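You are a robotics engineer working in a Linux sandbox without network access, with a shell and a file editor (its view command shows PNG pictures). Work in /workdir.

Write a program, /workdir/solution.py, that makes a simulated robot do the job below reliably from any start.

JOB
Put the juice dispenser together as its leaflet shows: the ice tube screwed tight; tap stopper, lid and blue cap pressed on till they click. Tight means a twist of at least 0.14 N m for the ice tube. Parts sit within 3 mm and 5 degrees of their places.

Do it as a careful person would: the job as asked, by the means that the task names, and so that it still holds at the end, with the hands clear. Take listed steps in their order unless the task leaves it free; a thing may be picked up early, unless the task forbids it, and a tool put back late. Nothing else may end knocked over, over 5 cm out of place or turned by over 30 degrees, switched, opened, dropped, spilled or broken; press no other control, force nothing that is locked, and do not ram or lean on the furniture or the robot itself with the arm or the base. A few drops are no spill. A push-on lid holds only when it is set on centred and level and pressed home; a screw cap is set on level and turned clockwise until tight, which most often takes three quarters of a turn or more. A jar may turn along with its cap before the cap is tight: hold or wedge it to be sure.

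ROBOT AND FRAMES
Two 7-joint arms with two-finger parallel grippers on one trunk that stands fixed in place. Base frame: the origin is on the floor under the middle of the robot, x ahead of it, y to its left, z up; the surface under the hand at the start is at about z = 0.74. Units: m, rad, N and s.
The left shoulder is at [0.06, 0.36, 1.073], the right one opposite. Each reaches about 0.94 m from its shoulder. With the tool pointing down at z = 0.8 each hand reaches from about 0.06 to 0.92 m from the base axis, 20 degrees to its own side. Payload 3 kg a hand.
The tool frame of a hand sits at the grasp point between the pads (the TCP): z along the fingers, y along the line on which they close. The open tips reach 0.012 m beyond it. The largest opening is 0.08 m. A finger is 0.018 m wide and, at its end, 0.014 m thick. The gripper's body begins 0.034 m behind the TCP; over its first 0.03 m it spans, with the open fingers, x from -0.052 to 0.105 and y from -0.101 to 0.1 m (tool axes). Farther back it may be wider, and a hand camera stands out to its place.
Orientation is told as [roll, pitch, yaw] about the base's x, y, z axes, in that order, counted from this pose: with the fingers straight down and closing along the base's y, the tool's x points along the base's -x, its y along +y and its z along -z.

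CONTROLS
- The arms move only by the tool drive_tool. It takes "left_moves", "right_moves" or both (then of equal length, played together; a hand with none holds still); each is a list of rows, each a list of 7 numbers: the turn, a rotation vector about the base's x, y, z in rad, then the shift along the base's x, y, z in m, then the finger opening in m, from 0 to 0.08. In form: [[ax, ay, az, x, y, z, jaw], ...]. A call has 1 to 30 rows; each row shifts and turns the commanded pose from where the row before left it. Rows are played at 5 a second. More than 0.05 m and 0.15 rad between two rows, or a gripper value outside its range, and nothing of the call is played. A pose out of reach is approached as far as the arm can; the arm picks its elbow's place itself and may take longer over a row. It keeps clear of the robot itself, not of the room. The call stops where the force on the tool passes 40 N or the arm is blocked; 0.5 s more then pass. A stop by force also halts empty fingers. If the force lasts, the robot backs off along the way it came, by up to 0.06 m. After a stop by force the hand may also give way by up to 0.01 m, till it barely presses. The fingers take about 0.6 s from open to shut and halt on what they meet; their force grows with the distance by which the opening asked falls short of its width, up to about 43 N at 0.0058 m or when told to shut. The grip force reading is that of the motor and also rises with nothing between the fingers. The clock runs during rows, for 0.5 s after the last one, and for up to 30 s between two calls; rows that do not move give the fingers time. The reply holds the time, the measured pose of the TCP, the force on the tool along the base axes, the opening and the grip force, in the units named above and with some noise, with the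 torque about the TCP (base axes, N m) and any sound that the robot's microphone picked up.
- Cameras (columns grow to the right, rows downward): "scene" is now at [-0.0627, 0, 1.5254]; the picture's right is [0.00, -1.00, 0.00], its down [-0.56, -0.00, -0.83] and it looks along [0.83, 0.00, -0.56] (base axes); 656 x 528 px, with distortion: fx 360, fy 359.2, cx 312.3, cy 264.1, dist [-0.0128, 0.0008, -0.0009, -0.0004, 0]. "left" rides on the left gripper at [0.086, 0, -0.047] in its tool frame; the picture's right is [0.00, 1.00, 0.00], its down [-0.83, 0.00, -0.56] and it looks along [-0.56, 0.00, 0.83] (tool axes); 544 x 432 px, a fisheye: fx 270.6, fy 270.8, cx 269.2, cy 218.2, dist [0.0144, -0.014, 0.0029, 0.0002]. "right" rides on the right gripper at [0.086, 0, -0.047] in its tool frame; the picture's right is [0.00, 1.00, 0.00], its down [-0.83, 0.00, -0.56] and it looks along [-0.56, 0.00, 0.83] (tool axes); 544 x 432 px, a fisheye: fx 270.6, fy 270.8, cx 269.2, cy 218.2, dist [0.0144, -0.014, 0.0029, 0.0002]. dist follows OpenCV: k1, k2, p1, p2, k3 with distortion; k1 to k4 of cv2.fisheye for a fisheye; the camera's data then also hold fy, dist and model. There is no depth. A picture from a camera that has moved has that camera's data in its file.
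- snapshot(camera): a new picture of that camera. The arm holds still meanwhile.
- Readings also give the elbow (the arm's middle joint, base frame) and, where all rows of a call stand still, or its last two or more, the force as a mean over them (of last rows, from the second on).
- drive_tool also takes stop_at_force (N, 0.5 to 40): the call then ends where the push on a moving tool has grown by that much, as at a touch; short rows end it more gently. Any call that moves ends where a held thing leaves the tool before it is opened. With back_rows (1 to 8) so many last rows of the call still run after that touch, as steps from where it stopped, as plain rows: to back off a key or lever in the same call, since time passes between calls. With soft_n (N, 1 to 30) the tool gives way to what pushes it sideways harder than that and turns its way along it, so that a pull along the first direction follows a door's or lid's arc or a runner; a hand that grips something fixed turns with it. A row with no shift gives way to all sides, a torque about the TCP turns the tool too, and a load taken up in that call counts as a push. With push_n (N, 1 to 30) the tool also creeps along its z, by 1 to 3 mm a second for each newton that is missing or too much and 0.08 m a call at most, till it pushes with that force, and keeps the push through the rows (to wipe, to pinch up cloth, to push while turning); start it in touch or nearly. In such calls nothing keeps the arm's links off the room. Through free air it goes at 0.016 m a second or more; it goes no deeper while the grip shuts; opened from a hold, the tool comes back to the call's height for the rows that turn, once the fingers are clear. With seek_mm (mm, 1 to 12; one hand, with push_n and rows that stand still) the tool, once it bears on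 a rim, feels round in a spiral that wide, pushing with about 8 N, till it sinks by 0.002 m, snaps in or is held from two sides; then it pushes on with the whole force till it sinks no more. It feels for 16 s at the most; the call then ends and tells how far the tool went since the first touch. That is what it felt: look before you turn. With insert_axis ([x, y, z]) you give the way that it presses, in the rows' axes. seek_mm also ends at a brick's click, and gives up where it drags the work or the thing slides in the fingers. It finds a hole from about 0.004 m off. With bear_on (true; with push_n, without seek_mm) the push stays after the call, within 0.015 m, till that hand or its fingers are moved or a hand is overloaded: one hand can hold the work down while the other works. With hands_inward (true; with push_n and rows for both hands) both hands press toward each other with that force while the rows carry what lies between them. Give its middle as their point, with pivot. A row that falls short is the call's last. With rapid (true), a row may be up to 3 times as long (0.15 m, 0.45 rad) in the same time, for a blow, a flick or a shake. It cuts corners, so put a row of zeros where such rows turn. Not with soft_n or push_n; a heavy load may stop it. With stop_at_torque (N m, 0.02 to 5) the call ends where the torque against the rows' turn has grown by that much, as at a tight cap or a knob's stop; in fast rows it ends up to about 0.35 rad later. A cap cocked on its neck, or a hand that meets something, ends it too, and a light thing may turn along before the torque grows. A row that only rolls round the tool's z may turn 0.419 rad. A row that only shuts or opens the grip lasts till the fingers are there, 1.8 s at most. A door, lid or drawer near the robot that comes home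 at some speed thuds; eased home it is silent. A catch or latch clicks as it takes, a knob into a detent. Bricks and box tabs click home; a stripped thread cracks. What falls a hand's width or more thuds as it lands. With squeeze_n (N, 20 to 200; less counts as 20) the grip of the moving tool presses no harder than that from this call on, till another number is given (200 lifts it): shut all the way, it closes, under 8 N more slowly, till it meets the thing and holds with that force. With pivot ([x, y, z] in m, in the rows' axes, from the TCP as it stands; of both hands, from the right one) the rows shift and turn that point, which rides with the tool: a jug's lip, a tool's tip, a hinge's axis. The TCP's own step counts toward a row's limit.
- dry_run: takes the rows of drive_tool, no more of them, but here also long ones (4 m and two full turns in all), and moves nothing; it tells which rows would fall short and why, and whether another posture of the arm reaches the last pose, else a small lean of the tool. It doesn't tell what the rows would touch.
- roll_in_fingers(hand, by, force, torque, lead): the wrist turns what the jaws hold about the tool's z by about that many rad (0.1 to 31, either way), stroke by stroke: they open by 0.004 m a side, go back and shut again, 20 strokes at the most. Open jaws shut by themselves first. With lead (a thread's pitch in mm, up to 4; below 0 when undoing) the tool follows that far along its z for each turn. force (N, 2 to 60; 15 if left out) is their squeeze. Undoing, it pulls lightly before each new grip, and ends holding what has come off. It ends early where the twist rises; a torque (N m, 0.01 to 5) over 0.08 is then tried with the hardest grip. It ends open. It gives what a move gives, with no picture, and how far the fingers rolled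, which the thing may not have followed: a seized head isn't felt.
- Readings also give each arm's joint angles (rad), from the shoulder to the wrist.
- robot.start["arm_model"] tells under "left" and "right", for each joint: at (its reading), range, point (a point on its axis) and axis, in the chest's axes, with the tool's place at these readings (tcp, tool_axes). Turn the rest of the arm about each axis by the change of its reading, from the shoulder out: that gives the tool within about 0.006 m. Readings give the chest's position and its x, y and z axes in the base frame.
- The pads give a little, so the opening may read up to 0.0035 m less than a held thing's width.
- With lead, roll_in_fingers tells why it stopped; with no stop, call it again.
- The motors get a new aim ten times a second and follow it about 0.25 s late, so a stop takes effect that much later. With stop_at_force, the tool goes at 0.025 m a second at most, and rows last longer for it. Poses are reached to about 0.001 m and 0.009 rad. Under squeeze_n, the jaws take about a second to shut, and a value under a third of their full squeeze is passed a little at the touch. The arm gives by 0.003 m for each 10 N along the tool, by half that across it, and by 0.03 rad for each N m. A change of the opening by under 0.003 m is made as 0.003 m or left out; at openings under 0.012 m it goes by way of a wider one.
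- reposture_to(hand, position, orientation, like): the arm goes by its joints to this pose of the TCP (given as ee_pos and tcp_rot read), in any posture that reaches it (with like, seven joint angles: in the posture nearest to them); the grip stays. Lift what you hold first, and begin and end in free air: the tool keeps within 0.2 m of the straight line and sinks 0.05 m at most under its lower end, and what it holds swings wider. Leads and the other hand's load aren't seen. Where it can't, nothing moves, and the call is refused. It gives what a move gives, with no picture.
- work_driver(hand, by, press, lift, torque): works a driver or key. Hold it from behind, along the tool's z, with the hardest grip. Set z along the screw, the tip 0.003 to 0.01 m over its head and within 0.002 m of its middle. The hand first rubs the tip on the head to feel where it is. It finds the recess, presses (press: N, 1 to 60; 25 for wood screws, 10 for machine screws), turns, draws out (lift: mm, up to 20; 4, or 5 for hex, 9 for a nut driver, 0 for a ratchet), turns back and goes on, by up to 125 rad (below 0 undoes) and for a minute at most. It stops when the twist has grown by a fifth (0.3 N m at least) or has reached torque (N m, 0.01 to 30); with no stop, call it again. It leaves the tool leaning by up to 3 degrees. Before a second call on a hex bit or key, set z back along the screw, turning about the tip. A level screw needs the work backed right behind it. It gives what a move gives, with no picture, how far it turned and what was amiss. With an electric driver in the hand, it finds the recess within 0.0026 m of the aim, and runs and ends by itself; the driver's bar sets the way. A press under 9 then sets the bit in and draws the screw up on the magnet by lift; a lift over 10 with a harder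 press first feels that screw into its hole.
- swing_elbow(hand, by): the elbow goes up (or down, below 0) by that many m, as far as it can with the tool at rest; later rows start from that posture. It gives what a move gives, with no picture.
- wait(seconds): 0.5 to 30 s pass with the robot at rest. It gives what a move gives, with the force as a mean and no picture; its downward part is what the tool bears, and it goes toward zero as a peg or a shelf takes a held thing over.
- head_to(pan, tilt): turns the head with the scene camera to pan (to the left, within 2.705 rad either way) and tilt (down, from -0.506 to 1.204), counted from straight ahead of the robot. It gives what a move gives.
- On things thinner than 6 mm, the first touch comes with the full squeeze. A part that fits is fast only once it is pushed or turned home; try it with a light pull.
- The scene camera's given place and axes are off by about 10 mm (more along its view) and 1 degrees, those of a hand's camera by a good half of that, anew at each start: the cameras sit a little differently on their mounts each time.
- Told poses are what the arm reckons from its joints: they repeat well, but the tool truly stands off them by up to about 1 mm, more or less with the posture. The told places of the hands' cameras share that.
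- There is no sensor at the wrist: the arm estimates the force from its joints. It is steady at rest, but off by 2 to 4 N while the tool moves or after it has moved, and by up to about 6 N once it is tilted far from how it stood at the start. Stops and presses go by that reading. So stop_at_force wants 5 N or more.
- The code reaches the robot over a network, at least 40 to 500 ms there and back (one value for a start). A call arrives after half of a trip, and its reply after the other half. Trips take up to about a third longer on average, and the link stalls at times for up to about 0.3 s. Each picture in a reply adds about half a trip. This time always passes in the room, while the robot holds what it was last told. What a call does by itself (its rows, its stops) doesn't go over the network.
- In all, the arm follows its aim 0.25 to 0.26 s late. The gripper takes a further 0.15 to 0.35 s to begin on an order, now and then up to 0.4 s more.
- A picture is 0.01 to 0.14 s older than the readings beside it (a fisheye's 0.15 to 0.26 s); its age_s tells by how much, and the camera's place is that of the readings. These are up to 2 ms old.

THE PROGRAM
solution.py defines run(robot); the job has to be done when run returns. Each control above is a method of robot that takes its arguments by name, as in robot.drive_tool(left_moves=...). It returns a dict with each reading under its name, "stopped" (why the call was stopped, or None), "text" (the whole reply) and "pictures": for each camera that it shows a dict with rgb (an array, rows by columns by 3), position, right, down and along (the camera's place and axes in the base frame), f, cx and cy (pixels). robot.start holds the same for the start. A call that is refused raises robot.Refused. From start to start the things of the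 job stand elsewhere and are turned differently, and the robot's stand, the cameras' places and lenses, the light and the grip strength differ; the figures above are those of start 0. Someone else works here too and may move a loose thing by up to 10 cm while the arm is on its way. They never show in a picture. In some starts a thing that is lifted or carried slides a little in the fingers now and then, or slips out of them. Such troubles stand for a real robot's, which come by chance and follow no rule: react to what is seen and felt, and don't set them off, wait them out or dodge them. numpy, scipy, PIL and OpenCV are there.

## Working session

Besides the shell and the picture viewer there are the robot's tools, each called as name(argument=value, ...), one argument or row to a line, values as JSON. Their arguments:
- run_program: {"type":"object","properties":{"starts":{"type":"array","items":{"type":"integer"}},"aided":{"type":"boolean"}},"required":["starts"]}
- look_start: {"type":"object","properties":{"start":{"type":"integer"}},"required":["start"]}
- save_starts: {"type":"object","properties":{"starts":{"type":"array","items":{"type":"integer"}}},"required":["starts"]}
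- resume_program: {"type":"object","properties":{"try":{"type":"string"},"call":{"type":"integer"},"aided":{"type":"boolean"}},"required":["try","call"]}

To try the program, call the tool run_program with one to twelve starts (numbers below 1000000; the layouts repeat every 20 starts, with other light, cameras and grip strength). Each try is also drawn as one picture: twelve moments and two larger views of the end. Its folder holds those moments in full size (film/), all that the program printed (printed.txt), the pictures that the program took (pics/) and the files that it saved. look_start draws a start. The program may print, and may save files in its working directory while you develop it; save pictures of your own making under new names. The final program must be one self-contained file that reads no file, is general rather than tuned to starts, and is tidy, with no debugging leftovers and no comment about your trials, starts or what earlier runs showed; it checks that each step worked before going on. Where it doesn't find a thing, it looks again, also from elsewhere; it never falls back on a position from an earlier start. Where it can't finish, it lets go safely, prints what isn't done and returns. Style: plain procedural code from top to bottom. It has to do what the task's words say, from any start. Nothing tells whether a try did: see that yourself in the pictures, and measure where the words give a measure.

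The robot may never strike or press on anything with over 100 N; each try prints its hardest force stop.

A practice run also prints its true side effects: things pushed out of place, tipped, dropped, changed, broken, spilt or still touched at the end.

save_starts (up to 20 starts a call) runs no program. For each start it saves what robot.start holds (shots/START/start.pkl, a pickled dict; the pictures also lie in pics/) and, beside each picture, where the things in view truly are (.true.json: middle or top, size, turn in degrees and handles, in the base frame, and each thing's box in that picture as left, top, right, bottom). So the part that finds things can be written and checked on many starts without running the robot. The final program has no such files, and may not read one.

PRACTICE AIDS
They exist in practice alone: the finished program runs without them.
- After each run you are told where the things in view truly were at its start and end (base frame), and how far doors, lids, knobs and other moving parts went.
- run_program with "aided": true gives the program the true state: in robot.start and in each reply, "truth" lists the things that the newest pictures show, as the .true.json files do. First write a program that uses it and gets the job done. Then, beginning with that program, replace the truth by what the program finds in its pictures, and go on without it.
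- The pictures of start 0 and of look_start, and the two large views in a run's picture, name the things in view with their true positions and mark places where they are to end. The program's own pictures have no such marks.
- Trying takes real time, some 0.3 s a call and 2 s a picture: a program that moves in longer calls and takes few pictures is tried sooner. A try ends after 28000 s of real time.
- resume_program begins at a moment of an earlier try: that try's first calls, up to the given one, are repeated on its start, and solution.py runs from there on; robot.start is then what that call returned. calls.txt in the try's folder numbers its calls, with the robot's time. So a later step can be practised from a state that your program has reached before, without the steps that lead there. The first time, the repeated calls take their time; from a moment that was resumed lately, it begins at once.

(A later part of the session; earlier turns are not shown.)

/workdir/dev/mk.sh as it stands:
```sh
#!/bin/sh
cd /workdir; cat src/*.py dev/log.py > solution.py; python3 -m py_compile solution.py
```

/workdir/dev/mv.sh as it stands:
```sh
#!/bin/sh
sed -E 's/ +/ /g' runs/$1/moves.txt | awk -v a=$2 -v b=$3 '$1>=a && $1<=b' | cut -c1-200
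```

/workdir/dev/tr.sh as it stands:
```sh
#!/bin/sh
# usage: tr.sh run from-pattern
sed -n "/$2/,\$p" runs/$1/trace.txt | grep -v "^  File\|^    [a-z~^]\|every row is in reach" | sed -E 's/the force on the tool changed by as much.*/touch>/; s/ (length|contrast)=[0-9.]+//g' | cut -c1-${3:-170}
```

```bash
cd /workdir && cat src/50_job.py dev/log.py
```

```text
# ---------------------------------------------------------------- the steps of the job

def swing_stand(robot, middle, goal, turn):
    """Lifts the gripped stand a little, shifts its middle to the goal, turns it there and sets it down."""
    hand = "left"
    start, stand = tool(hand), known["stand"]
    lifted = [(start[0] + share * 12 * MM * UP, start[1]) for share in (0, 0.33, 0.67, 1, 1)]
    shifted = [(lifted[-1][0] + share * (goal - middle), start[1]) for share in np.linspace(0, 1, 9)]
    swung = [nudged(shifted[-1], np.array([0, 0, 0, 0, 0, angle]), (goal, np.eye(3)))
             for angle in np.linspace(0, turn, 2 + int(abs(turn) / 0.09))]
    lowered = [(swung[-1][0] - share * 10 * MM * UP, swung[-1][1]) for share in (0.33, 0.67, 1)]
    drive(robot, hand, steps_along(lifted + shifted + swung + lowered))
    position, axes = combined(tool(hand), relative(start, stand))
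    note_place("stand", (position, turned(bearing(axes[:, 0]) * UP)))


def turn_stand(robot):
    """Sets the stand between the trays with its tap side toward the robot, where both hands can work at it."""
    hand, wanted = "left", -160 * DEG
    for _ in range(6):
        position, axes = known["stand"]
        facing, middle, gap = bearing(axes[:, 0]), position + 35 * MM * axes[:, 0], middle_of_trays()
        goal = np.array([np.clip(middle[0], gap[0] - 0.055, max(0.62, gap[0] - 0.055)), gap[1], middle[2]])
        turn = wrapped(wanted - facing)
        if abs(turn + 5 * DEG) < 20 * DEG and np.linalg.norm(goal - middle) < 0.05:
            return
        easy = easy_heading(hand, middle)
        heading = min(facing + np.pi * np.arange(-3, 4), key=lambda angle: abs(angle + turn / 2 - easy))
        fork = np.array([67, 0, 130]) * MM, pointing(heading - facing)
        planned = combined(known["stand"], fork)
        park(robot, "right")
        jaw[hand] = 0.05
        travel(robot, hand, planned[0] + 0.09 * UP, planned[1])
        if not seen_again(look(robot, hand), "stand"):
            search(robot, hand, "stand")
        grasp = combined(known["stand"], fork)
        if not is_at(hand, grasp[0] + 0.09 * UP, grasp[1], 6):
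            continue
        move(robot, hand, grasp[0] + 0.03 * UP, grasp[1])
        if not feel(robot, hand, *grasp, 5 * MM, 8):
            set_jaw(robot, hand, 0, squeeze_n=200)
        if abs(readings[hand + "_opening"] - 29 * MM) < 3 * MM:
            swing_stand(robot, middle, goal, turn)
        set_jaw(robot, hand, 0.05)
        rise(robot, hand, 0.06)
        if not seen_again(view_from(robot, hand, known["stand"][0] + 0.08 * UP, 0, 0, 0.25, 0.95), "stand"):
            search(robot, hand, "stand")
    raise RuntimeError("the stand could not be turned")


def grasp_at(name, pose, heading, tilt, tips):
    """The tool's pose that grips a part; the tank is taken by its wall, the others across their middle."""
    height = (tips + 12 * np.cos(tilt) + 9 * np.sin(tilt)) * MM
    if name == "tank":
        return combined(pose, (np.array([0, -59.7 * MM, height]), pointing(np.pi) @ turned([3 * DEG, 0, 0])))
    lean = Rotation.align_vectors([pose[1][:, 2]], [UP])[0].as_matrix()
    return pose[0] + height * pose[1][:, 2], lean @ pointing(heading, tilt)


def working_heading(name):
    """The heading of the hand as it sets a part in: from the tap's side, as straight as there is room for."""
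    part, seat = PARTS[name], seat_of(name)
    if not part["peek"][0]:
        return bearing(seat[0] - shoulder(part["hand"])) * (part["hand"] == "right")

    def room(heading):
        pose = grasp_at(name, seat, heading, part["tilts"][0] * DEG, part["tips"][0])
        return min(clearance(part["hand"], *pose, part["opening"] * MM, (name, "stand", *placed)), 5 * MM)

    return max(bearing(-seat[1][:, 0]) + np.array([0, -10, 10, -20, 20]) * DEG, key=room)


def best_grasp(robot, name):
    """The heading, tilt and finger height that keep the hand clear of other things and within reach."""
    part, seat = PARTS[name], seat_of(name)
    hand, over_seat = part["hand"], (seat[0] + (part["lead_in"] + 12) * MM * UP, seat[1])
    outward, at_seat = bearing(known[name][0] - shoulder(hand)), working_heading(name)

    def stations(choice):
        position, axes = grasp_at(name, known[name], *choice)
        return (position + 0.07 * UP, axes), (position, axes), grasp_at(name, over_seat, at_seat, *choice[1:])

    def cost(choice):
        heading, tilt, tips = choice
        reach = [overreach(hand, *pose) / MM for pose in stations(choice)]
        cramped = max(-370 - min(reach), 0) / 30
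        room = clearance(hand, *stations(choice)[1], part["opening"] * MM, (name, name + "'s peg")) / MM
        return (3 * max(*reach, 0) + cramped - min(room, 8) - 3 * min(room, 2)
                + abs(heading - outward / 2) + 3 * tilt + tips)

    choices = sorted(((outward + swing * DEG, tilt * DEG, tips) for swing in range(-100, 131, 10)
                      for tilt in part["tilts"] for tips in part["tips"]), key=cost)
    for choice in choices[:8]:
        above, grasp, setting = stations(choice)
        if can_follow(robot, hand, [*route(hand, tool(hand), above), grasp, *route(hand, grasp, setting)]):
            return choice
    return choices[0]


def holds(name):
    hand = PARTS[name]["hand"]
    return hand in held and abs(readings[hand + "_opening"] / MM - PARTS[name]["width"]) < 2.5


def pick(robot, name):
    """Goes over a part, measures it from there, grips it and lifts it."""
    part = PARTS[name]
    hand = part["hand"]
    park(robot, OTHER[hand])
    if is_twisted(hand):
        park(robot, hand)
    jaw[hand] = part["opening"] * MM
    for _ in range(4):
        choice = best_grasp(robot, name)
        position, axes = grasp_at(name, known[name], *choice)
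        trace("grasp", None, None, how=np.array(choice) / [DEG, DEG, 1], room=clearance(hand, position, axes, jaw[hand], (name, name + "'s peg")) / MM, reach=overreach(hand, position, axes) / MM)
        travel(robot, hand, position + 0.07 * UP, axes)
        if not seen_again(look(robot, hand), name):
            search(robot, hand, name)
        position, axes = grasp_at(name, known[name], *choice)
        if is_at(hand, position + 0.07 * UP, axes, 8):
            break
    else:
        raise RuntimeError(f"the {name} does not stay where it was seen")
    move(robot, hand, position + 0.035 * UP, axes)
    if feel(robot, hand, position, axes, 5 * MM, 8):
        raise RuntimeError(f"the hand touched something on its way to the {name}")
    taken_from[name] = tool(hand)
    set_jaw(robot, hand, 0, squeeze_n=part["squeeze"])
    trace("shut", None, None, opening=readings[hand + "_opening"] / MM)
    held[hand] = name, relative(taken_from[name], known[name])
    if not holds(name):
        raise RuntimeError(f"the fingers did not close on the {name}")
    rise(robot, hand, max(part["lead_in"] + 10, 35) * MM)


def tool_over_seat(name, heading, height):
    """The tool's pose that holds the part upright, at height over its place."""
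    offset, grip_axes = held[PARTS[name]["hand"]][1]
    position, axes = seat_of(name)
    if name == "tank":
        tool_axes = axes @ grip_axes.T
    else:
        upward = grip_axes[:, 2]
        sideways = unit(np.array([0, 1, 0]) - upward[1] * upward)
        tool_axes = turned(heading * UP) @ np.array([np.cross(sideways, upward), sideways, upward])
    return position + height * UP - tool_axes @ offset, tool_axes


def measure_seat(view, name):
    """Measures what takes a part, and tells whether it is in sight. The clear tank is centred by the stand."""
    if name != "stopper":
        return seen_again(view, PARTS[name]["on"])
    if not seen_again(view, "stand"):
        return False
    tank = seat_of("tank")[0], known["tank"][1]
    known["tank"] = tank[0], fitted([view], "tank", tank, (0, 0, 1.5, 0, 0, 4))[1]
    return True


def line_up(robot, name):
    """Measures the held part and its place in one picture; tells whether the place is still about where it was."""
    hand, before = PARTS[name]["hand"], seat_of(name)[0]
    view = look(robot, hand)
    if not holds(name):
        raise RuntimeError(f"the {name} slipped out of the fingers")
    measure_grip(view)
    if not measure_seat(view, name):
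        draw_back(robot, name)
        search(robot, hand, "stand" if name == "stopper" else PARTS[name]["on"])
        return False
    return np.linalg.norm(seat_of(name)[0] - before) < 10 * MM


def hold_tank(robot):
    """Rests the left fingers on the back of the tank's rim, so that the push on the tap cannot tip it."""
    hand = "left"
    jaw[hand] = 0.0
    rim = np.array([-60.5, 0, 150]) * MM, pointing(np.pi / 2, 25 * DEG)
    position, axes = combined(known["tank"], rim)
    travel(robot, hand, position + 0.025 * UP, axes)
    if not feel(robot, hand, position - 6 * MM * UP, axes, 2 * MM, 6) or not is_at(hand, position, axes, 4):
        raise RuntimeError("the left fingers did not come to rest on the tank's rim")


def set_in(robot, name):
    """Carries the held part over its place, lines both up and lowers it till it rests."""
    part = PARTS[name]
    hand, (back, sideways, up) = part["hand"], np.array(part["peek"]) * MM
    for _ in range(3):
        heading = working_heading(name)
        position, axes = tool_over_seat(name, heading, up)
        ahead = heading_of(hand, position, axes)
        position = position - back * toward(ahead) + SIDE[hand] * sideways * toward(ahead + np.pi / 2)
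        travel(robot, hand, within_reach(hand, position, axes), axes)
        if line_up(robot, name):
            break
    else:
        raise RuntimeError(f"the {part['on']} does not stay where it was seen")
    if name == "stopper":
        hold_tank(robot)
    hover = (part["lead_in"] + 10) * MM
    position, axes = tool_over_seat(name, heading, hover)
    if back:
        move(robot, hand, position - 0.6 * back * toward(ahead), axes)
    else:
        move(robot, hand, *raised(hand, (position, axes), tool(hand)[0][2]))
    move(robot, hand, position, axes)
    if not line_up(robot, name):
        raise RuntimeError(f"the {part['on']} has moved")
    move(robot, hand, *tool_over_seat(name, heading, hover - 7 * MM))
    touched = feel(robot, hand, *tool_over_seat(name, heading, -4 * MM), 2 * MM, 6)
    trace("lowered", None, None, touched=touched, proud=(known[name][0] - seat_of(name)[0]) / MM, heard=str(heard))
    if not touched or not holds(name) or known[name][0][2] - seat_of(name)[0][2] > (part["play"] + 3) * MM:
        raise RuntimeError(f"the {name} did not go into its place")


def clicked():
    return any("snap" in sound or "click" in sound for sound in heard)


def press_home(robot, name):
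    """Presses the part straight down, harder each time, till it clicks."""
    hand = PARTS[name]["hand"]
    if name == "stopper":
        drive(robot, "left", [np.zeros(6)] * 8, push_n=15, insert_axis=[0, 0, -1], bear_on=True)
    for force in (27, 30):
        if not clicked():
            drive(robot, hand, [np.zeros(6)] * 20, push_n=force, insert_axis=[0, 0, -1])
    if not clicked():
        drive(robot, hand, [[0, 0, 0, 0, 0, -0.5 * MM]] * 28, stop_at_force=36 - max(readings[hand + "_wrist_force"][2], 0))
    trace("pressed", None, None, proud=(known[name][0] - seat_of(name)[0]) / MM, force=np.array(readings[hand + "_wrist_force"]), heard=str(heard))
    if not clicked():
        raise RuntimeError(f"the {name} did not click")


def screw_tight(robot):
    """Turns the tube down its two turns of thread, till the twist has risen; a tube that jams early is undone."""
    grip, rolled = held.pop("left"), 0.0
    for _ in range(2):
        reply = robot.roll_in_fingers(hand="left", by=20, force=20, torque=TIGHT, lead=2)
        stopped, rolled = noted(reply) or "", rolled + abs(reply["fingers rolled"])
        trace("rolled", None, None, rolled=rolled, stopped=stopped, heard=str(heard))
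        if "torque" in stopped and rolled > 8:
            return
        if stopped:
            noted(robot.roll_in_fingers(hand="left", by=-rolled - 2, force=40, lead=-2))
            break
    set_jaw(robot, "left", 0)
    held["left"] = grip
    raise RuntimeError("the tube did not screw down tight")


def draw_back(robot, name):
    """Takes the hand up and away from a part's place, to where it sees it."""
    hand = PARTS[name]["hand"]
    position, axes = tool(hand)
    back = 0.6 * PARTS[name]["peek"][0] * MM * toward(heading_of(hand, position, axes))
    if back.any():
        move(robot, hand, position + 0.025 * UP, axes)
        move(robot, hand, position - back + 0.03 * UP, axes)
    move(robot, hand, *raised(hand, (position - back, axes), position[2] + 0.08))


def let_go(robot, name):
    hand = PARTS[name]["hand"]
    held.pop(hand, None)
    set_jaw(robot, hand, PARTS[name]["opening"] * MM)


def in_place(robot, name):
    """Looks whether a part sits in its place."""
    view = look(robot, PARTS[name]["hand"])
    known[name] = seat_of(name)
    measure_seat(view, name)
    seat = seat_of(name)
    pose = fitted([view], name, seat, (4, 4, 3, 2, 2, 5 * (name in FACING)))
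    trace("seat", None, None, off=(pose[0] - seat[0]) / MM, turn=turn_between(seat[1], pose[1]) / DEG)
    known[name] = seat[0], turned(bearing(pose[1][:, 0]) * UP)
    return is_there([view], name, pose) and np.linalg.norm(pose[0] - seat[0]) < 4 * MM


def fit_part(robot, name):
    """One try at a part: it is picked, set in, fastened and checked."""
    if not holds(name):
        if "tank" not in placed:
            turn_stand(robot)
        pick(robot, name)
    set_in(robot, name)
    if name in PRESSED:
        press_home(robot, name)
    if name == "tube":
        screw_tight(robot)
    let_go(robot, name)
    if name in (*PRESSED, "tube"):
        known[name] = seat_of(name)
        placed.append(name)
    draw_back(robot, name)
    if name not in placed:
        if not in_place(robot, name):
            raise RuntimeError(f"the {name} is not seen in its place")
        placed.append(name)


def recover(robot, name):
    """Gets both hands clear after trouble with a part, and finds the part anew unless it is still held."""
    hand = PARTS[name]["hand"]
    noted(robot.wait(seconds=1))
    if hand in held and not holds(name) or hand not in held and jaw[hand] == 0:
        let_go(robot, name)
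    draw_back(robot, name)
    if OTHER[hand] not in parked:
        set_jaw(robot, OTHER[hand], 0.05)
        rise(robot, OTHER[hand], 0.05)
        park(robot, OTHER[hand])
    if not holds(name) and name not in placed:
        search(robot, hand, name)


def put_back(robot, name):
    """Sets a part that is still held down where it was taken from."""
    hand = PARTS[name]["hand"]
    position, axes = taken_from[name]
    travel(robot, hand, position + 0.04 * UP, axes)
    feel(robot, hand, position, axes, 3 * MM, 6)
    let_go(robot, name)
    rise(robot, hand, 0.06)


def succeeds(robot, step, *arguments):
    """Does a step, and tells whether it worked."""
    try:
        step(robot, *arguments)
    except (RuntimeError, robot.Refused) as trouble:
        print("Trouble:", trouble)
        return False
    return True


def assemble(robot):
    survey_trays(robot)
    for survey in (survey_left, survey_right):
        if not any(succeeds(robot, survey, swing) for swing in (0, 15, -15)):
            return
    for name in PARTS:
        trace("=====", name, None)
        heard.clear()
        for _ in range(6):
            if name not in placed and not succeeds(robot, fit_part, name):
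                succeeds(robot, recover, name)
        if name not in placed:
            if holds(name):
                put_back(robot, name)
            return


def run(robot):
    readings.update(robot.start)
    for camera in ("scene", *SIDE):
        mount[camera], table[camera] = np.zeros(6), 0.74
    jaw.update(left=0.08, right=0.08)
    succeeds(robot, assemble)
    for hand in SIDE:
        succeeds(robot, park, hand)
    missing = [name for name in PARTS if name not in placed]
    print("Not done: " + ", ".join(missing) + "." if missing else "The dispenser is put together.")


# ---- development logging
import pickle as _pickle, copy as _copy, traceback as _tb
_views = []
_look = look
_truth = {}
_TN={'stand':'dispenser stand','cup':'drip cup','grid':'drip grid','tank':'dispenser tank','stopper':'tap stopper','tube':'ice tube','lid':'dispenser lid','cap':'ice tube cap','parts tray':'dispenser parts tray','tank tray':'dispenser tank tray'}
_log = open('trace.txt', 'w')
def print(*a):
    _log.write(' '.join(map(str, a)) + '\n'); _log.flush()
def look(robot, camera):
    snap = robot.snapshot
    got = {}
    class P:
        def wait(self, **k): return robot.wait(**k)
        def snapshot(self, **k):
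            got.update(snap(**k)); return got
    view = _look(P(), camera)
    t = got.get('truth') or []
    for e in t: _truth[e['name']] = e
    d = {k: v for k, v in view.items() if k not in ('image', 'grain', 'rgb')}
    d.update(png=cv2.imencode('.png', view['rgb'][:, :, ::-1])[1], truth=t, known=_copy.deepcopy(known), held=_copy.deepcopy(held), mount=_copy.deepcopy(mount), table=dict(table), clock=readings['clock'], told=got['pictures'][camera]['position'])
    _pickle.dump(d, open('view%03d.pkl' % len(_views), 'wb'))
    print('[view %d %s t=%.0f call %d]' % (len(_views), camera, readings['clock'], _calls[0]))
    _views.append(1)
    return view
def _fmt(v):
    if isinstance(v, np.ndarray): return '(' + ' '.join('%.1f' % x for x in v) + ')'
    if isinstance(v, (float, np.floating)): return '%.2f' % v
    return str(v)
def trace(tag, name, pose, **k):
    s = '  ' + tag + ' ' + (name or '')
    t = _truth.get(_TN.get(name))
    if t and pose is not None:
        a = np.radians(t['yaw'] - 90); c = np.array([*t['centre'][:2], t['foot_top_z'][0]])
        mid = pose[0] + pose[1] @ np.array([{'stand': 0.035, 'tank': 0.0235}.get(name, 0), 0, t['size'][2] / 2])
        s += ' ERR' + _fmt((mid - t['centre']) / MM)
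        if name in FACING: s += ' yaw %.1f' % (wrapped(bearing(pose[1][:, 0]) - a) / DEG)
        tilt = np.degrees(np.arccos(min(1, pose[1][2, 2])))
        if tilt > 0.05 or t['tilt']: s += ' tilt %.1f/%s' % (tilt, t['tilt'])
    elif pose is not None: s += ' at' + _fmt(pose[0] / MM)
    print(s + ' ' + ' '.join(a + '=' + _fmt(b) for a, b in k.items()))
_calls = [0]
_cl = open('moves.txt', 'w')
_run = run
def run(robot):
    class W:
        start = robot.start
        Refused = robot.Refused
        def __getattr__(self, n):
            f = getattr(robot, n)
            def g(**k):
                r = f(**k); _calls[0] += 1
                if 'clock' in r and n not in ('wait', 'snapshot', 'dry_run'):
                    h = k.get('hand') or ('left' if 'left_moves' in k else 'right')
                    _cl.write('%d %s %s t=%.1f %s rot%s open %.1f grip %.0f F%s M%s q%s %s\n' % (_calls[0], n[:5], h[0], r['clock'], _fmt(np.array(r[h + '_ee_pos']) / MM), _fmt(np.degrees(r[h + '_tcp_rot'])), r[h + '_opening'] / MM, r[h + '_grip_force'], _fmt(np.array(r[h + '_wrist_force'])), np.round(r[h + '_moment'], 2), np.round(r[h + '_joint angles'], 2), {a: b for a, b in k.items() if 'moves' not in a and a != 'hand'})); _cl.flush()
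                odd = [l for l in r.get('text', '').split('\n') if l.startswith(('stopped', 'heard')) or 'short' in l]
                if odd and n != 'dry_run': print('    <call %d %s t=%s: %s>' % (_calls[0], n, r.get('clock'), ' | '.join(odd)[:230]))
                return r
            return g
    try:
        _run(W())
    except Exception:
        print(_tb.format_exc()[-900:])
    try:
        t = robot.snapshot(camera='scene').get('truth') or []
        for e in t:
            if e['name'] in _TN.values() and 'tray' not in e['name']: print('  END', e['name'], _fmt(np.array(e['centre']) / MM), 'yaw', e['yaw'], 'tilt', e['tilt'], e['foot_top_z'])
    except Exception: pass
    import builtins
    builtins.print(''.join(l for l in open('trace.txt') if not l.startswith((' ', '[', '='))) [-600:])
```

```bash
cd /workdir && sh dev/mk.sh && python3 -c "import ast;ast.parse(open('solution.py').read())" && ls runs | tail -8
```

```text
021_start0
021_start10
021_start2
021_start4
021_start5
021_start6
021_start7
021_start9
```

run_program(
  starts=[2,5,7,11],
  aided=true,
)

```text
start 2: the program ran to its end; ended at 182 s after 130 calls; force stops 0; side effects: none; picture: runs/022_start2/film.png
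truly, at the start (base frame, m): dispenser stand middle [0.403, 0.067, 0.808], turned -60.0 degrees; drip cup middle [0.354, -0.133, 0.754], turned -90.0 degrees; drip grid middle [0.356, -0.228, 0.773], turned -90.0 degrees; dispenser tank middle [0.465, 0.379, 0.811], turned -92.0 degrees; tap stopper middle [0.424, -0.192, 0.759], turned -90.0 degrees; ice tube middle [0.523, 0.256, 0.828], turned -92.0 degrees; dispenser lid middle [0.512, -0.149, 0.759], turned -90.0 degrees; ice tube cap middle [0.474, -0.272, 0.753], turned -90.0 degrees; dispenser leaflet middle [0.743, 0.042, 0.873], turned -83.0 degrees; dispenser parts tray middle [0.444, -0.197, 0.754], turned -90.0 degrees; ripe mango bottle middle [0.535, -0.61, 0.814], turned -40.0 degrees
truly, at the end (base frame, m): dispenser stand middle [0.403, 0.067, 0.808], turned -60.0 degrees; drip cup middle [0.354, -0.132, 0.754], turned -90.0 degrees; drip grid middle [0.356, -0.228, 0.773], turned -90.0 degrees; dispenser tank middle [0.465, 0.379, 0.811], turned -92.0 degrees; tap stopper middle [0.424, -0.192, 0.759], turned -90.0 degrees; ice tube middle [0.523, 0.256, 0.828], turned -92.0 degrees; dispenser lid middle [0.512, -0.149, 0.759], turned -90.0 degrees; ice tube cap middle [0.474, -0.272, 0.753], turned -90.0 degrees; dispenser tank tray middle [0.441, 0.34, 0.747], turned -92.0 degrees; ripe mango bottle middle [0.535, -0.61, 0.814], turned -40.0 degrees; dispenser parts tray middle [0.444, -0.197, 0.754], turned -90.0 degrees
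Trouble: the cup did not go into its place
Trouble: the cup did not go into its place
Trouble: the cup did not go into its place
Trouble: the cup did not go into its place
Trouble: the cup did not go into its place
Trouble: the cup did not go into its place
Not done: cup, grid, tank, stopper, tube, lid, cap.

start 5: the program ran to its end; ended at 393 s after 228 calls; force stops 0; side effects: none; picture: runs/022_start5/film.png
truly, at the start (base frame, m): dispenser stand middle [0.413, 0.262, 0.808], turned 140.0 degrees; drip cup middle [0.35, 0.055, 0.754], turned -92.0 degrees; drip grid middle [0.349, -0.04, 0.773], turned -92.0 degrees; dispenser tank middle [0.454, 0.586, 0.811], turned -96.0 degrees; tap stopper middle [0.419, -0.007, 0.759], turned -92.0 degrees; ice tube middle [0.505, 0.46, 0.828], turned -96.0 degrees; dispenser lid middle [0.508, 0.033, 0.759], turned -92.0 degrees; ice tube cap middle [0.466, -0.089, 0.753], turned -92.0 degrees; dispenser leaflet middle [0.729, 0.25, 0.873], turned -93.0 degrees; dispenser tank tray middle [0.428, 0.548, 0.747], turned -96.0 degrees; dispenser parts tray middle [0.438, -0.013, 0.754], turned -92.0 degrees
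truly, at the end (base frame, m): dispenser stand middle [0.405, 0.263, 0.808], turned -83.0 degrees; drip cup middle [0.345, 0.254, 0.762], turned -55.0 degrees; drip grid middle [0.344, 0.254, 0.771], turned -51.0 degrees; dispenser tank middle [0.418, 0.265, 0.912], turned -84.0 degrees; tap stopper middle [0.345, 0.257, 0.882], turned -110.0 degrees; ice tube middle [0.441, 0.267, 0.934], turned -102.0 degrees; dispenser lid middle [0.441, 0.267, 0.986], turned -54.0 degrees; ice tube cap middle [0.441, 0.267, 1.016], turned -77.0 degrees; ripe mango bottle middle [0.535, -0.41, 0.814], turned -40.0 degrees; green mango bottle middle [0.535, -0.495, 0.814], turned -15.0 degrees; dispenser tank tray middle [0.428, 0.548, 0.747], turned -96.0 degrees; mango milk bottle middle [0.535, -0.58, 0.814], turned 60.0 degrees; green mango bottle middle [0.695, -0.41, 0.814], turned 10.0 degrees; mango milk bottle middle [0.695, -0.495, 0.814], turned 35.0 degrees
Trouble: the left hand fell short of its aim
The dispenser is put together.

start 7: the program ran to its end; ended at 403 s after 226 calls; force stops 0; side effects: none; picture: runs/022_start7/film.png
truly, at the start (base frame, m): dispenser stand middle [0.462, 0.162, 0.808], turned -93.0 degrees; drip cup middle [0.358, -0.021, 0.754], turned -90.0 degrees; drip grid middle [0.36, -0.116, 0.773], turned -90.0 degrees; dispenser tank middle [0.468, 0.435, 0.811], turned -93.0 degrees; tap stopper middle [0.428, -0.081, 0.759], turned -90.0 degrees; ice tube middle [0.525, 0.312, 0.828], turned -93.0 degrees; dispenser lid middle [0.516, -0.038, 0.759], turned -90.0 degrees; ice tube cap middle [0.478, -0.161, 0.753], turned -90.0 degrees; dispenser tank tray middle [0.444, 0.396, 0.747], turned -93.0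 degrees; dispenser leaflet middle [0.74, 0.129, 0.873], turned -99.0 degrees; dispenser parts tray middle [0.448, -0.086, 0.754], turned -90.0 degrees
truly, at the end (base frame, m): dispenser stand middle [0.456, 0.15, 0.808], turned -71.0 degrees; drip cup middle [0.398, 0.13, 0.762], turned -48.0 degrees; drip grid middle [0.398, 0.131, 0.771], turned -11.0 degrees; dispenser tank middle [0.466, 0.154, 0.912], turned -72.0 degrees; tap stopper middle [0.396, 0.131, 0.882], turned -59.0 degrees; ice tube middle [0.488, 0.161, 0.934], turned -128.0 degrees; dispenser lid middle [0.488, 0.161, 0.986], turned -48.0 degrees; ice tube cap middle [0.488, 0.161, 1.016], turned -85.0 degrees; ripe mango bottle middle [0.535, -0.51, 0.814], turned -40.0 degrees; dispenser tank tray middle [0.444, 0.396, 0.747], turned -93.0 degrees; green mango bottle middle [0.535, -0.595, 0.814], turned -15.0 degrees; green mango bottle middle [0.695, -0.51, 0.814], turned 10.0 degrees; mango milk bottle middle [0.535, -0.68, 0.814], turned 60.0 degrees
The dispenser is put together.

start 11: the program ran to its end; ended at 202 s after 102 calls; force stops 0; side effects: none; picture: runs/022_start11/film.png
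truly, at the start (base frame, m): dispenser stand middle [0.461, 0.173, 0.808], turned 78.0 degrees; drip cup middle [0.356, -0.069, 0.754], turned -89.0 degrees; drip grid middle [0.36, -0.164, 0.773], turned -89.0 degrees; dispenser tank middle [0.474, 0.526, 0.811], turned -90.0 degrees; tap stopper middle [0.428, -0.127, 0.759], turned -89.0 degrees; ice tube middle [0.538, 0.406, 0.828], turned -90.0 degrees; dispenser lid middle [0.515, -0.082, 0.759], turned -89.0 degrees; ice tube cap middle [0.479, -0.206, 0.753], turned -89.0 degrees; dispenser leaflet middle [0.73, 0.114, 0.873], turned -90.0 degrees; dispenser parts tray middle [0.448, -0.132, 0.754], turned -89.0 degrees; dispenser tank tray middle [0.453, 0.486, 0.747], turned -90.0 degrees; ripe mango bottle middle [0.535, -0.51, 0.814], turned -40.0 degrees
truly, at the end (base frame, m): dispenser stand middle [0.45, 0.175, 0.808], turned -65.0 degrees; drip cup middle [0.395, 0.149, 0.762], turned -37.0 degrees; drip grid middle [0.288, -0.168, 0.755], turned -69.0 degrees; dispenser tank middle [0.474, 0.526, 0.811], turned -90.0 degrees; tap stopper middle [0.428, -0.127, 0.759], turned -89.0 degrees; ice tube middle [0.538, 0.406, 0.828], turned -90.0 degrees; dispenser lid middle [0.515, -0.082, 0.759], turned -89.0 degrees; ice tube cap middle [0.479, -0.206, 0.753], turned -89.0 degrees; dispenser parts tray middle [0.448, -0.132, 0.754], turned -89.0 degrees; dispenser tank tray middle [0.453, 0.486, 0.747], turned -90.0 degrees; ripe mango bottle middle [0.535, -0.51, 0.814], turned -40.0 degrees
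Trouble: the right hand was stopped: stopped in row 2 (right hand): the held thing left the tool; the commanded pose is now the measured one
^^
UnboundLocalError: cannot access local variable 'spot' where it is not associated with a value
```

```bash
cd /workdir && sh dev/tr.sh 022_start2 "= cup" 220 | head -70
```

```text
  ===== cup 
  grasp  how=(-52.3 33.0 7.0) room=7.94 reach=-372.20
[view 11 right t=74 call 42]
  is_there cup ERR(-1.0 -0.4 0.5) share=0.88
  shut  opening=56.80
[view 12 right t=84 call 49]
  grip cup ERR(0.9 -0.6 0.2) tilt 1.9/2 shares=(23.8 89.4) shift=(-3.2 0.3 -5.1) turn=(0.4 1.8 0.4)
  is_there stand ERR(1.5 0.5 0.0) yaw 0.3 share=0.78
[view 13 right t=89 call 53]
  grip cup ERR(0.6 -0.4 0.5) tilt 0.4/0 shares=(89.3 89.3) shift=(0.0 -0.0 -0.3) turn=(-0.2 -0.5 0.0)
  is_there stand ERR(0.7 0.4 1.1) yaw 0.7 share=0.64
    <call 55 drive_tool t=91.7: stopped in row 5 (right hand): touch>
  lowered  touched=True proud=(-0.1 -0.8 5.1) heard=[]
Trouble: the cup did not go into its place
[view 14 right t=99 call 62]
  grip cup ERR(0.2 0.0 0.8) tilt 0.5/1 shares=(88.7 87.7) shift=(-0.1 0.1 0.3) turn=(0.0 0.4 -0.1)
  is_there stand ERR(1.8 0.8 -0.0) yaw 0.4 share=0.76
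[view 15 right t=103 call 66]
  grip cup ERR(0.8 -0.8 1.2) tilt 0.3/0 shares=(89.5 89.1) shift=(0.2 -0.1 -0.2) turn=(0.0 -0.4 -0.1)
  is_there stand ERR(1.9 0.1 1.2) yaw 0.1 share=0.65
    <call 68 drive_tool t=106.3: stopped in row 5 (right hand): touch>
  lowered  touched=True proud=(-0.4 -0.4 5.0) heard=[]
Trouble: the cup did not go into its place
[view 16 right t=114 call 75]
  grip cup ERR(0.1 -0.2 1.0) tilt 0.1/1 shares=(88.2 88.0) shift=(-0.3 0.0 0.1) turn=(0.0 -0.1 0.2)
  is_there stand ERR(1.7 0.4 0.3) yaw 0.3 share=0.78
[view 17 right t=118 call 79]
  grip cup ERR(0.2 -0.2 0.7) tilt 0.3/1 shares=(89.2 88.8) shift=(0.3 -0.0 -0.0) turn=(0.0 0.1 0.0)
  is_there stand ERR(1.8 0.3 1.1) yaw 0.2 share=0.66
    <call 81 drive_tool t=120.6: stopped in row 4 (right hand): touch>
  lowered  touched=True proud=(-0.0 -0.3 5.2) heard=[]
Trouble: the cup did not go into its place
[view 18 right t=128 call 88]
  grip cup ERR(0.7 -0.5 1.0) tilt 0.2/0 shares=(87.6 87.6) shift=(-0.1 0.0 0.2) turn=(0.2 0.5 0.2)
  is_there stand ERR(1.9 0.9 0.1) yaw 0.4 share=0.76
[view 19 right t=132 call 92]
  grip cup ERR(0.4 -0.8 0.7) tilt 0.2/0 shares=(89.2 88.5) shift=(0.1 -0.1 -0.1) turn=(-0.1 -0.2 0.0)
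  is_there stand ERR(1.0 0.0 1.1) yaw 0.5 share=0.63
    <call 94 drive_tool t=135.0: stopped in row 5 (right hand): touch>
  lowered  touched=True proud=(-0.1 0.1 4.7) heard=[]
Trouble: the cup did not go into its place
[view 20 right t=142 call 101]
  grip cup ERR(0.8 -0.3 0.5) tilt 0.5/0 shares=(87.4 87.4) shift=(0.0 0.0 0.1) turn=(-0.1 0.4 -0.3)
  is_there stand ERR(1.9 0.8 -0.0) yaw 0.4 share=0.76
[view 21 right t=146 call 105]
  grip cup ERR(0.4 -0.1 1.0) tilt 0.4/0 shares=(88.1 88.4) shift=(0.1 0.0 -0.1) turn=(0.1 -0.4 0.2)
  is_there stand ERR(1.3 -0.5 1.1) yaw -0.4 share=0.63
    <call 107 drive_tool t=149.2: stopped in row 4 (right hand): touch>
  lowered  touched=True proud=(0.2 0.0 5.0) heard=[]
Trouble: the cup did not go into its place
[view 22 right t=157 call 114]
  grip cup ERR(0.7 -0.2 0.5) tilt 0.2/0 shares=(88.1 88.0) shift=(-0.3 -0.1 -0.0) turn=(-0.2 -0.2 -0.3)
  is_there stand ERR(1.9 0.6 -0.1) yaw 0.5 share=0.77
[view 23 right t=161 call 118]
  grip cup ERR(0.3 -0.2 1.1) tilt 0.3/0 shares=(88.7 87.7) shift=(0.3 0.1 -0.1) turn=(-0.1 0.1 0.0)
  is_there stand ERR(1.4 -0.3 1.2) yaw 0.1 share=0.64
    <call 120 drive_tool t=164.0: stopped in row 5 (right hand): touch>
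  lowered  touched=True proud=(0.1 0.2 5.3) heard=[]
Trouble: the cup did not go into its place
Not done: cup, grid, tank, stopper, tube, lid, cap.
  END dispenser stand (403.0 67.0 808.0) yaw -60.0 tilt 0 [0.74, 0.877]
  END drip cup (354.0 -132.0 754.0) yaw -90.0 tilt 0 [0.744, 0.764]
  END drip grid (356.0 -228.0 773.0) yaw -90.0 tilt 0 [0.768, 0.779]
  END dispenser tank (465.0 379.0 811.0) yaw -92.0 tilt 0 [0.744, 0.879]
  END tap stopper (424.0 -192.0 759.0) yaw -90.0 tilt 0 [0.744, 0.775]
  END ice tube (523.0 256.0 828.0) yaw -92.0 tilt 0 [0.744, 0.912]
  END dispenser lid (512.0 -149.0 759.0) yaw -90.0 tilt 0 [0.744, 0.774]
  END ice tube cap (474.0 -272.0 753.0) yaw -90.0 tilt 0 [0.744, 0.762]
```

```bash
cd /workdir && grep -n "Trouble" -B8 -A8 runs/022_start5/trace.txt | cut -c1-220; echo; tail -32 runs/022_start11/trace.txt | cut -c1-200
```

```text
1-[view 0 scene t=6 call 5]
2-    <call 6 drive_tool t=9.3: left hand out of reach, approached as far as the arm can: row 5 (row 5: joint 2, 4 at its end (1 is at the shoulder); short by 0.012 m and 0.017 rad)>
3-    <call 7 drive_tool t=10.0: left hand out of reach, approached as far as the arm can: row 1 (row 1: joint 2, 4 at its end (1 is at the shoulder); short by 0.009 m and 0.017 rad)>
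4:Trouble: the left hand fell short of its aim
5-[view 1 left t=12 call 10]
6-[view 2 left t=16 call 13]
7-[view 3 left t=21 call 16]
8-[view 4 left t=25 call 19]
9-  found stand ERR(0.5 0.3 0.5) yaw -0.1 score=1.29 share=0.80
10-  mount left  shift=(-3.0 2.1 -0.6) turn=(0.4 -0.2 -0.3) rough=0.20 table=740.32
11-[view 5 left t=32 call 23]
12-[view 6 left t=36 call 26]

[view 19 right t=200 call 101]
^^
  File "solution.py", line 1196, in run
    succeeds(robot, assemble)
    ~~~~~~~~^^^^^^^^^^^^^^^^^
  File "solution.py", line 1167, in succeeds
    step(robot, *arguments)
    ~~~~^^^^^^^^^^^^^^^^^^^
  File "solution.py", line 1184, in assemble
    succeeds(robot, recover, name)
    ~~~~~~~~^^^^^^^^^^^^^^^^^^^^^^
  File "solution.py", line 1167, in succeeds
    step(robot, *arguments)
    ~~~~^^^^^^^^^^^^^^^^^^^
  File "solution.py", line 1151, in recover
    search(robot, hand, name)
    ~~~~~~^^^^^^^^^^^^^^^^^^^
  File "solution.py", line 818, in search
    pose = resting_pose(views, name, spot)
  File "solution.py", line 793, in resting_pose
    for spot in candidates(views, name, np.array([*spot[:2], floor + level * MM]), 200, 2)]
                                                   ^^^^
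UnboundLocalError: cannot access local variable 'spot' where it is not associated with a value

  END dispenser stand (450.0 175.0 808.0) yaw -65.0 tilt 0 [0.74, 0.877]
  END drip cup (395.0 149.0 762.0) yaw -37.0 tilt 0 [0.752, 0.772]
  END drip grid (288.0 -168.0 755.0) yaw -69.0 tilt 161 [0.737, 0.772]
  END dispenser tank (474.0 526.0 811.0) yaw -90.0 tilt 0 [0.744, 0.879]
  END tap stopper (428.0 -127.0 759.0) yaw -89.0 tilt 0 [0.744, 0.775]
  END ice tube (538.0 406.0 828.0) yaw -90.0 tilt 0 [0.744, 0.912]
  END dispenser lid (515.0 -82.0 759.0) yaw -89.0 tilt 0 [0.744, 0.774]
  END ice tube cap (479.0 -206.0 753.0) yaw -89.0 tilt 0 [0.744, 0.762]
```

```bash
cd /workdir && sh dev/tr.sh 022_start11 "= grid" 200 | head -14; sh dev/mv.sh 022_start11 78 100 | cut -c1-190; for s in 5 7; do echo == $s; grep -h "grip " runs/022_start$s/trace.txt | cut -c1-150; done
```

```text
  ===== grid 
  grasp  how=(-66.9 33.0 3.5) room=14.75 reach=-373.47
[view 17 right t=172 call 85]
  is_there grid ERR(0.2 -0.1 -0.1) share=0.84
  shut  opening=56.90
    <call 89 drive_tool t=180.0: stopped in row 2 (right hand): the held thing left the tool; the commanded pose is now the measured one>
Trouble: the right hand was stopped: stopped in row 2 (right hand): the held thing left the tool; the commanded pose is now the measured one
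[view 18 right t=195 call 98]
[view 19 right t=200 call 101]
^^
                                                   ^^^^
UnboundLocalError: cannot access local variable 'spot' where it is not associated with a value

  END dispenser stand (450.0 175.0 808.0) yaw -65.0 tilt 0 [0.74, 0.877]
80 drive r t=160.4 (399.9 -380.0 1099.7) rot(-0.1 0.0 0.0) open 72.2 grip 0 F(-3.3 0.5 0.3) M[-0.07 -0.39 -0.05] q[-2.02 1.19 2.27 2.56 -0.79 1.59 0.69] {}
81 repos r t=166.2 (399.9 -379.8 1100.2) rot(0.0 -0.1 0.2) open 72.2 grip 0 F(-1.6 0.3 0.2) M[-0.17 -0.23 -0.01] q[-0.09 -0.68 0.02 2.63 0.02 1.2 -0.08] {'position': [np.float64(0.4), np.flo
83 drive r t=170.5 (361.1 -164.9 856.5) rot(0.2 -33.1 -67.1) open 72.2 grip 0 F(-0.9 0.3 0.1) M[ 0.1 -0.25 -0.02] q[-0.75 -0.65 1.72 2.73 0.24 0.63 1.85] {}
86 drive r t=174.0 (360.0 -163.7 821.5) rot(-0.2 -32.9 -66.9) open 72.2 grip 0 F(-1.5 1.1 0.9) M[ 0.04 -0.24 0.09] q[-0.89 -0.72 1.91 2.71 0.39 0.56 1.78] {}
87 drive r t=176.6 (359.8 -164.5 785.8) rot(0.3 -33.1 -67.2) open 72.2 grip 0 F(0.8 2.8 0.2) M[-0.12 -0.06 -0.09] q[-1.01 -0.79 2.08 2.68 0.51 0.49 1.74] {'stop_at_force': 8}
88 drive r t=178.5 (359.8 -164.5 785.8) rot(0.3 -33.1 -67.2) open 56.9 grip 18 F(0.9 2.8 0.2) M[-0.14 -0.05 -0.11] q[-1.01 -0.79 2.08 2.68 0.51 0.49 1.74] {'squeeze_n': 20}
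89 drive r t=180.0 (359.5 -164.4 820.7) rot(0.1 -33.1 -67.0) open 51.5 grip 0 F(-1.7 1.3 -1.7) M[-0.18 -0.36 0.04] q[-0.87 -0.76 1.91 2.7 0.46 0.57 1.74] {}
91 drive r t=183.9 (359.7 -164.4 820.6) rot(0.1 -33.2 -67.0) open 72.2 grip 0 F(-1.5 1.5 -1.2) M[-0.18 -0.34 0.02] q[-0.87 -0.76 1.91 2.7 0.46 0.57 1.74] {}
92 drive r t=185.3 (359.5 -164.6 845.7) rot(0.1 -33.1 -67.0) open 72.2 grip 0 F(0.1 1.1 0.6) M[-0.07 -0.17 0. ] q[-0.77 -0.75 1.79 2.72 0.43 0.63 1.73] {}
93 drive r t=186.5 (346.6 -133.4 851.1) rot(0.2 -33.3 -67.0) open 72.2 grip 0 F(-0.8 0.2 -0.2) M[ 0.16 -0.11 -0.03] q[-0.71 -0.77 1.78 2.67 0.42 0.72 1.78] {}
94 drive r t=187.9 (346.9 -134.8 899.8) rot(0.1 -33.0 -67.0) open 72.2 grip 0 F(-0.3 0.5 -0.8) M[-0.06 -0.1 -0.03] q[-0.55 -0.78 1.56 2.68 0.37 0.83 1.75] {}
95 drive r t=189.2 (346.9 -134.3 979.7) rot(0.1 -33.0 -66.9) open 72.2 grip 0 F(-1.6 1.0 -1.9) M[-0.16 -0.27 0.04] q[-0.38 -0.85 1.28 2.63 0.29 1.04 1.69] {}
96 drive r t=193.2 (344.8 -161.4 980.6) rot(-0.3 14.7 -9.9) open 72.2 grip 0 F(-1.0 1.9 -2.1) M[-0.14 -0.1 0.05] q[ 0.01 -0.42 0.53 2.67 0.4 1.1 0.42] {}
99 drive r t=198.5 (337.9 -203.1 980.5) rot(0.3 5.2 60.1) open 72.2 grip 0 F(0.1 1.8 0.4) M[-0.04 -0.04 -0.04] q[ 0.21 -0.58 0.35 2.84 0.18 0.94 -0.67] {}
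== 5
  grip cup ERR(-0.1 -0.6 1.3) tilt 0.7/0 shares=(89.6 89.5) shift=(-0.2 0.3 -0.2) turn=(0.1 -0.3 0.4)
  grip cup ERR(-0.3 -0.2 0.8) tilt 0.3/0 shares=(83.9 83.7) shift=(0.3 0.1 -0.2) turn=(0.1 0.0 0.2)
  grip grid ERR(0.8 -0.3 1.4) tilt 1.3/0 shares=(75.1 75.7) shift=(-0.3 -0.5 -0.3) turn=(0.0 -1.0 -0.1)
  grip grid ERR(1.2 0.2 0.7) tilt 0.3/1 shares=(79.1 79.1) shift=(-0.3 0.2 0.2) turn=(-0.2 -0.1 -0.1)
  grip tank ERR(0.6 0.8 0.9) yaw -0.6 tilt 1.2/1 shares=(73.9 76.4) shift=(-2.8 2.6 1.1) turn=(-0.4 -0.9 -0.5)
  grip tank ERR(-0.1 0.8 0.9) yaw 0.4 tilt 0.2/0 shares=(80.2 80.6) shift=(-0.0 -0.1 0.2) turn=(-0.0 0.0 -0.2)
  grip stopper ERR(-0.8 0.0 0.5) tilt 1.5/0 shares=(66.7 72.5) shift=(-0.0 -0.3 -0.9) turn=(-0.3 1.4 -0.2)
  grip stopper ERR(0.3 0.1 0.4) tilt 0.9/1 shares=(75.7 77.1) shift=(-0.2 0.0 0.1) turn=(-0.0 0.8 0.2)
  grip tube ERR(0.9 0.1 -0.2) tilt 0.1/0 shares=(69.7 70.4) shift=(0.7 -0.0 -0.6) turn=(0.1 0.3 0.0)
  grip tube ERR(1.2 0.4 0.9) tilt 0.1/0 shares=(74.7 75.1) shift=(0.2 0.0 -0.2) turn=(0.0 -0.1 0.3)
  grip lid ERR(0.1 1.3 -0.0) tilt 0.3/0 shares=(78.2 78.9) shift=(-0.9 -0.8 0.1) turn=(-0.1 -0.1 0.0)
  grip lid ERR(0.2 0.8 0.6) tilt 0.2/0 shares=(79.6 80.0) shift=(-0.1 0.0 -0.1) turn=(-0.2 -0.1 -0.2)
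  grip cap ERR(0.9 0.3 0.3) tilt 0.4/0 shares=(74.3 76.8) shift=(-0.3 -0.1 -0.8) turn=(-0.1 0.0 -0.3)
  grip cap ERR(0.6 -0.4 0.2) tilt 0.6/0 shares=(78.8 78.7) shift=(0.8 0.2 -0.4) turn=(-0.2 0.4 -0.2)
== 7
  grip cup ERR(-0.4 0.0 1.3) tilt 0.7/0 shares=(88.1 88.0) shift=(0.1 -1.2 0.2) turn=(-0.2 -0.4 -0.0)
  grip cup ERR(-0.9 -0.1 0.9) tilt 0.3/0 shares=(86.3 84.1) shift=(0.2 0.0 -0.0) turn=(0.2 0.2 0.2)
  grip grid ERR(-0.2 -0.1 0.4) tilt 0.9/0 shares=(80.1 81.4) shift=(0.2 0.5 0.0) turn=(0.1 -0.6 0.0)
  grip grid ERR(0.7 -1.3 0.9) tilt 0.5/1 shares=(79.0 72.8) shift=(-0.4 -0.3 0.3) turn=(0.2 -0.2 -0.2)
  grip tank ERR(-0.1 -0.0 -0.4) yaw 0.6 tilt 0.5/0 shares=(69.7 70.3) shift=(-0.2 0.9 0.4) turn=(-0.3 0.2 -0.5)
  grip tank ERR(-0.1 -0.4 -0.3) yaw 0.2 tilt 0.4/0 shares=(70.0 70.3) shift=(-0.1 0.0 0.2) turn=(-0.3 -0.0 0.1)
  grip stopper ERR(-0.9 -1.2 0.9) tilt 1.1/0 shares=(67.8 60.0) shift=(-0.1 0.9 -0.8) turn=(-0.2 1.1 0.4)
  grip stopper ERR(-1.0 -0.6 0.7) tilt 0.4/1 shares=(73.1 74.0) shift=(0.1 -0.0 0.0) turn=(0.2 -0.2 -0.2)
  grip tube ERR(1.0 -0.2 -0.5) tilt 0.5/1 shares=(56.4 58.8) shift=(-0.4 0.5 -0.7) turn=(-0.1 -0.2 -0.2)
  grip tube ERR(0.8 -0.5 0.1) tilt 0.5/0 shares=(70.2 69.5) shift=(0.8 0.6 -0.7) turn=(-0.3 0.3 0.1)
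  grip lid ERR(0.7 0.3 0.4) tilt 0.4/0 shares=(86.1 86.7) shift=(-0.6 -0.6 0.2) turn=(-0.2 -0.1 -0.1)
  grip lid ERR(0.4 0.2 0.4) tilt 0.3/1 shares=(45.9 85.5) shift=(-0.0 0.2 3.1) turn=(-0.1 -0.1 1.2)
  grip cap ERR(-0.0 -0.8 1.3) tilt 1.0/0 shares=(79.3 80.4) shift=(0.5 0.3 0.7) turn=(-0.4 0.9 -0.3)
  grip cap ERR(-0.6 -1.5 0.6) tilt 0.8/1 shares=(78.4 79.0) shift=(-0.2 0.1 0.4) turn=(-0.2 -0.8 -0.2)
```

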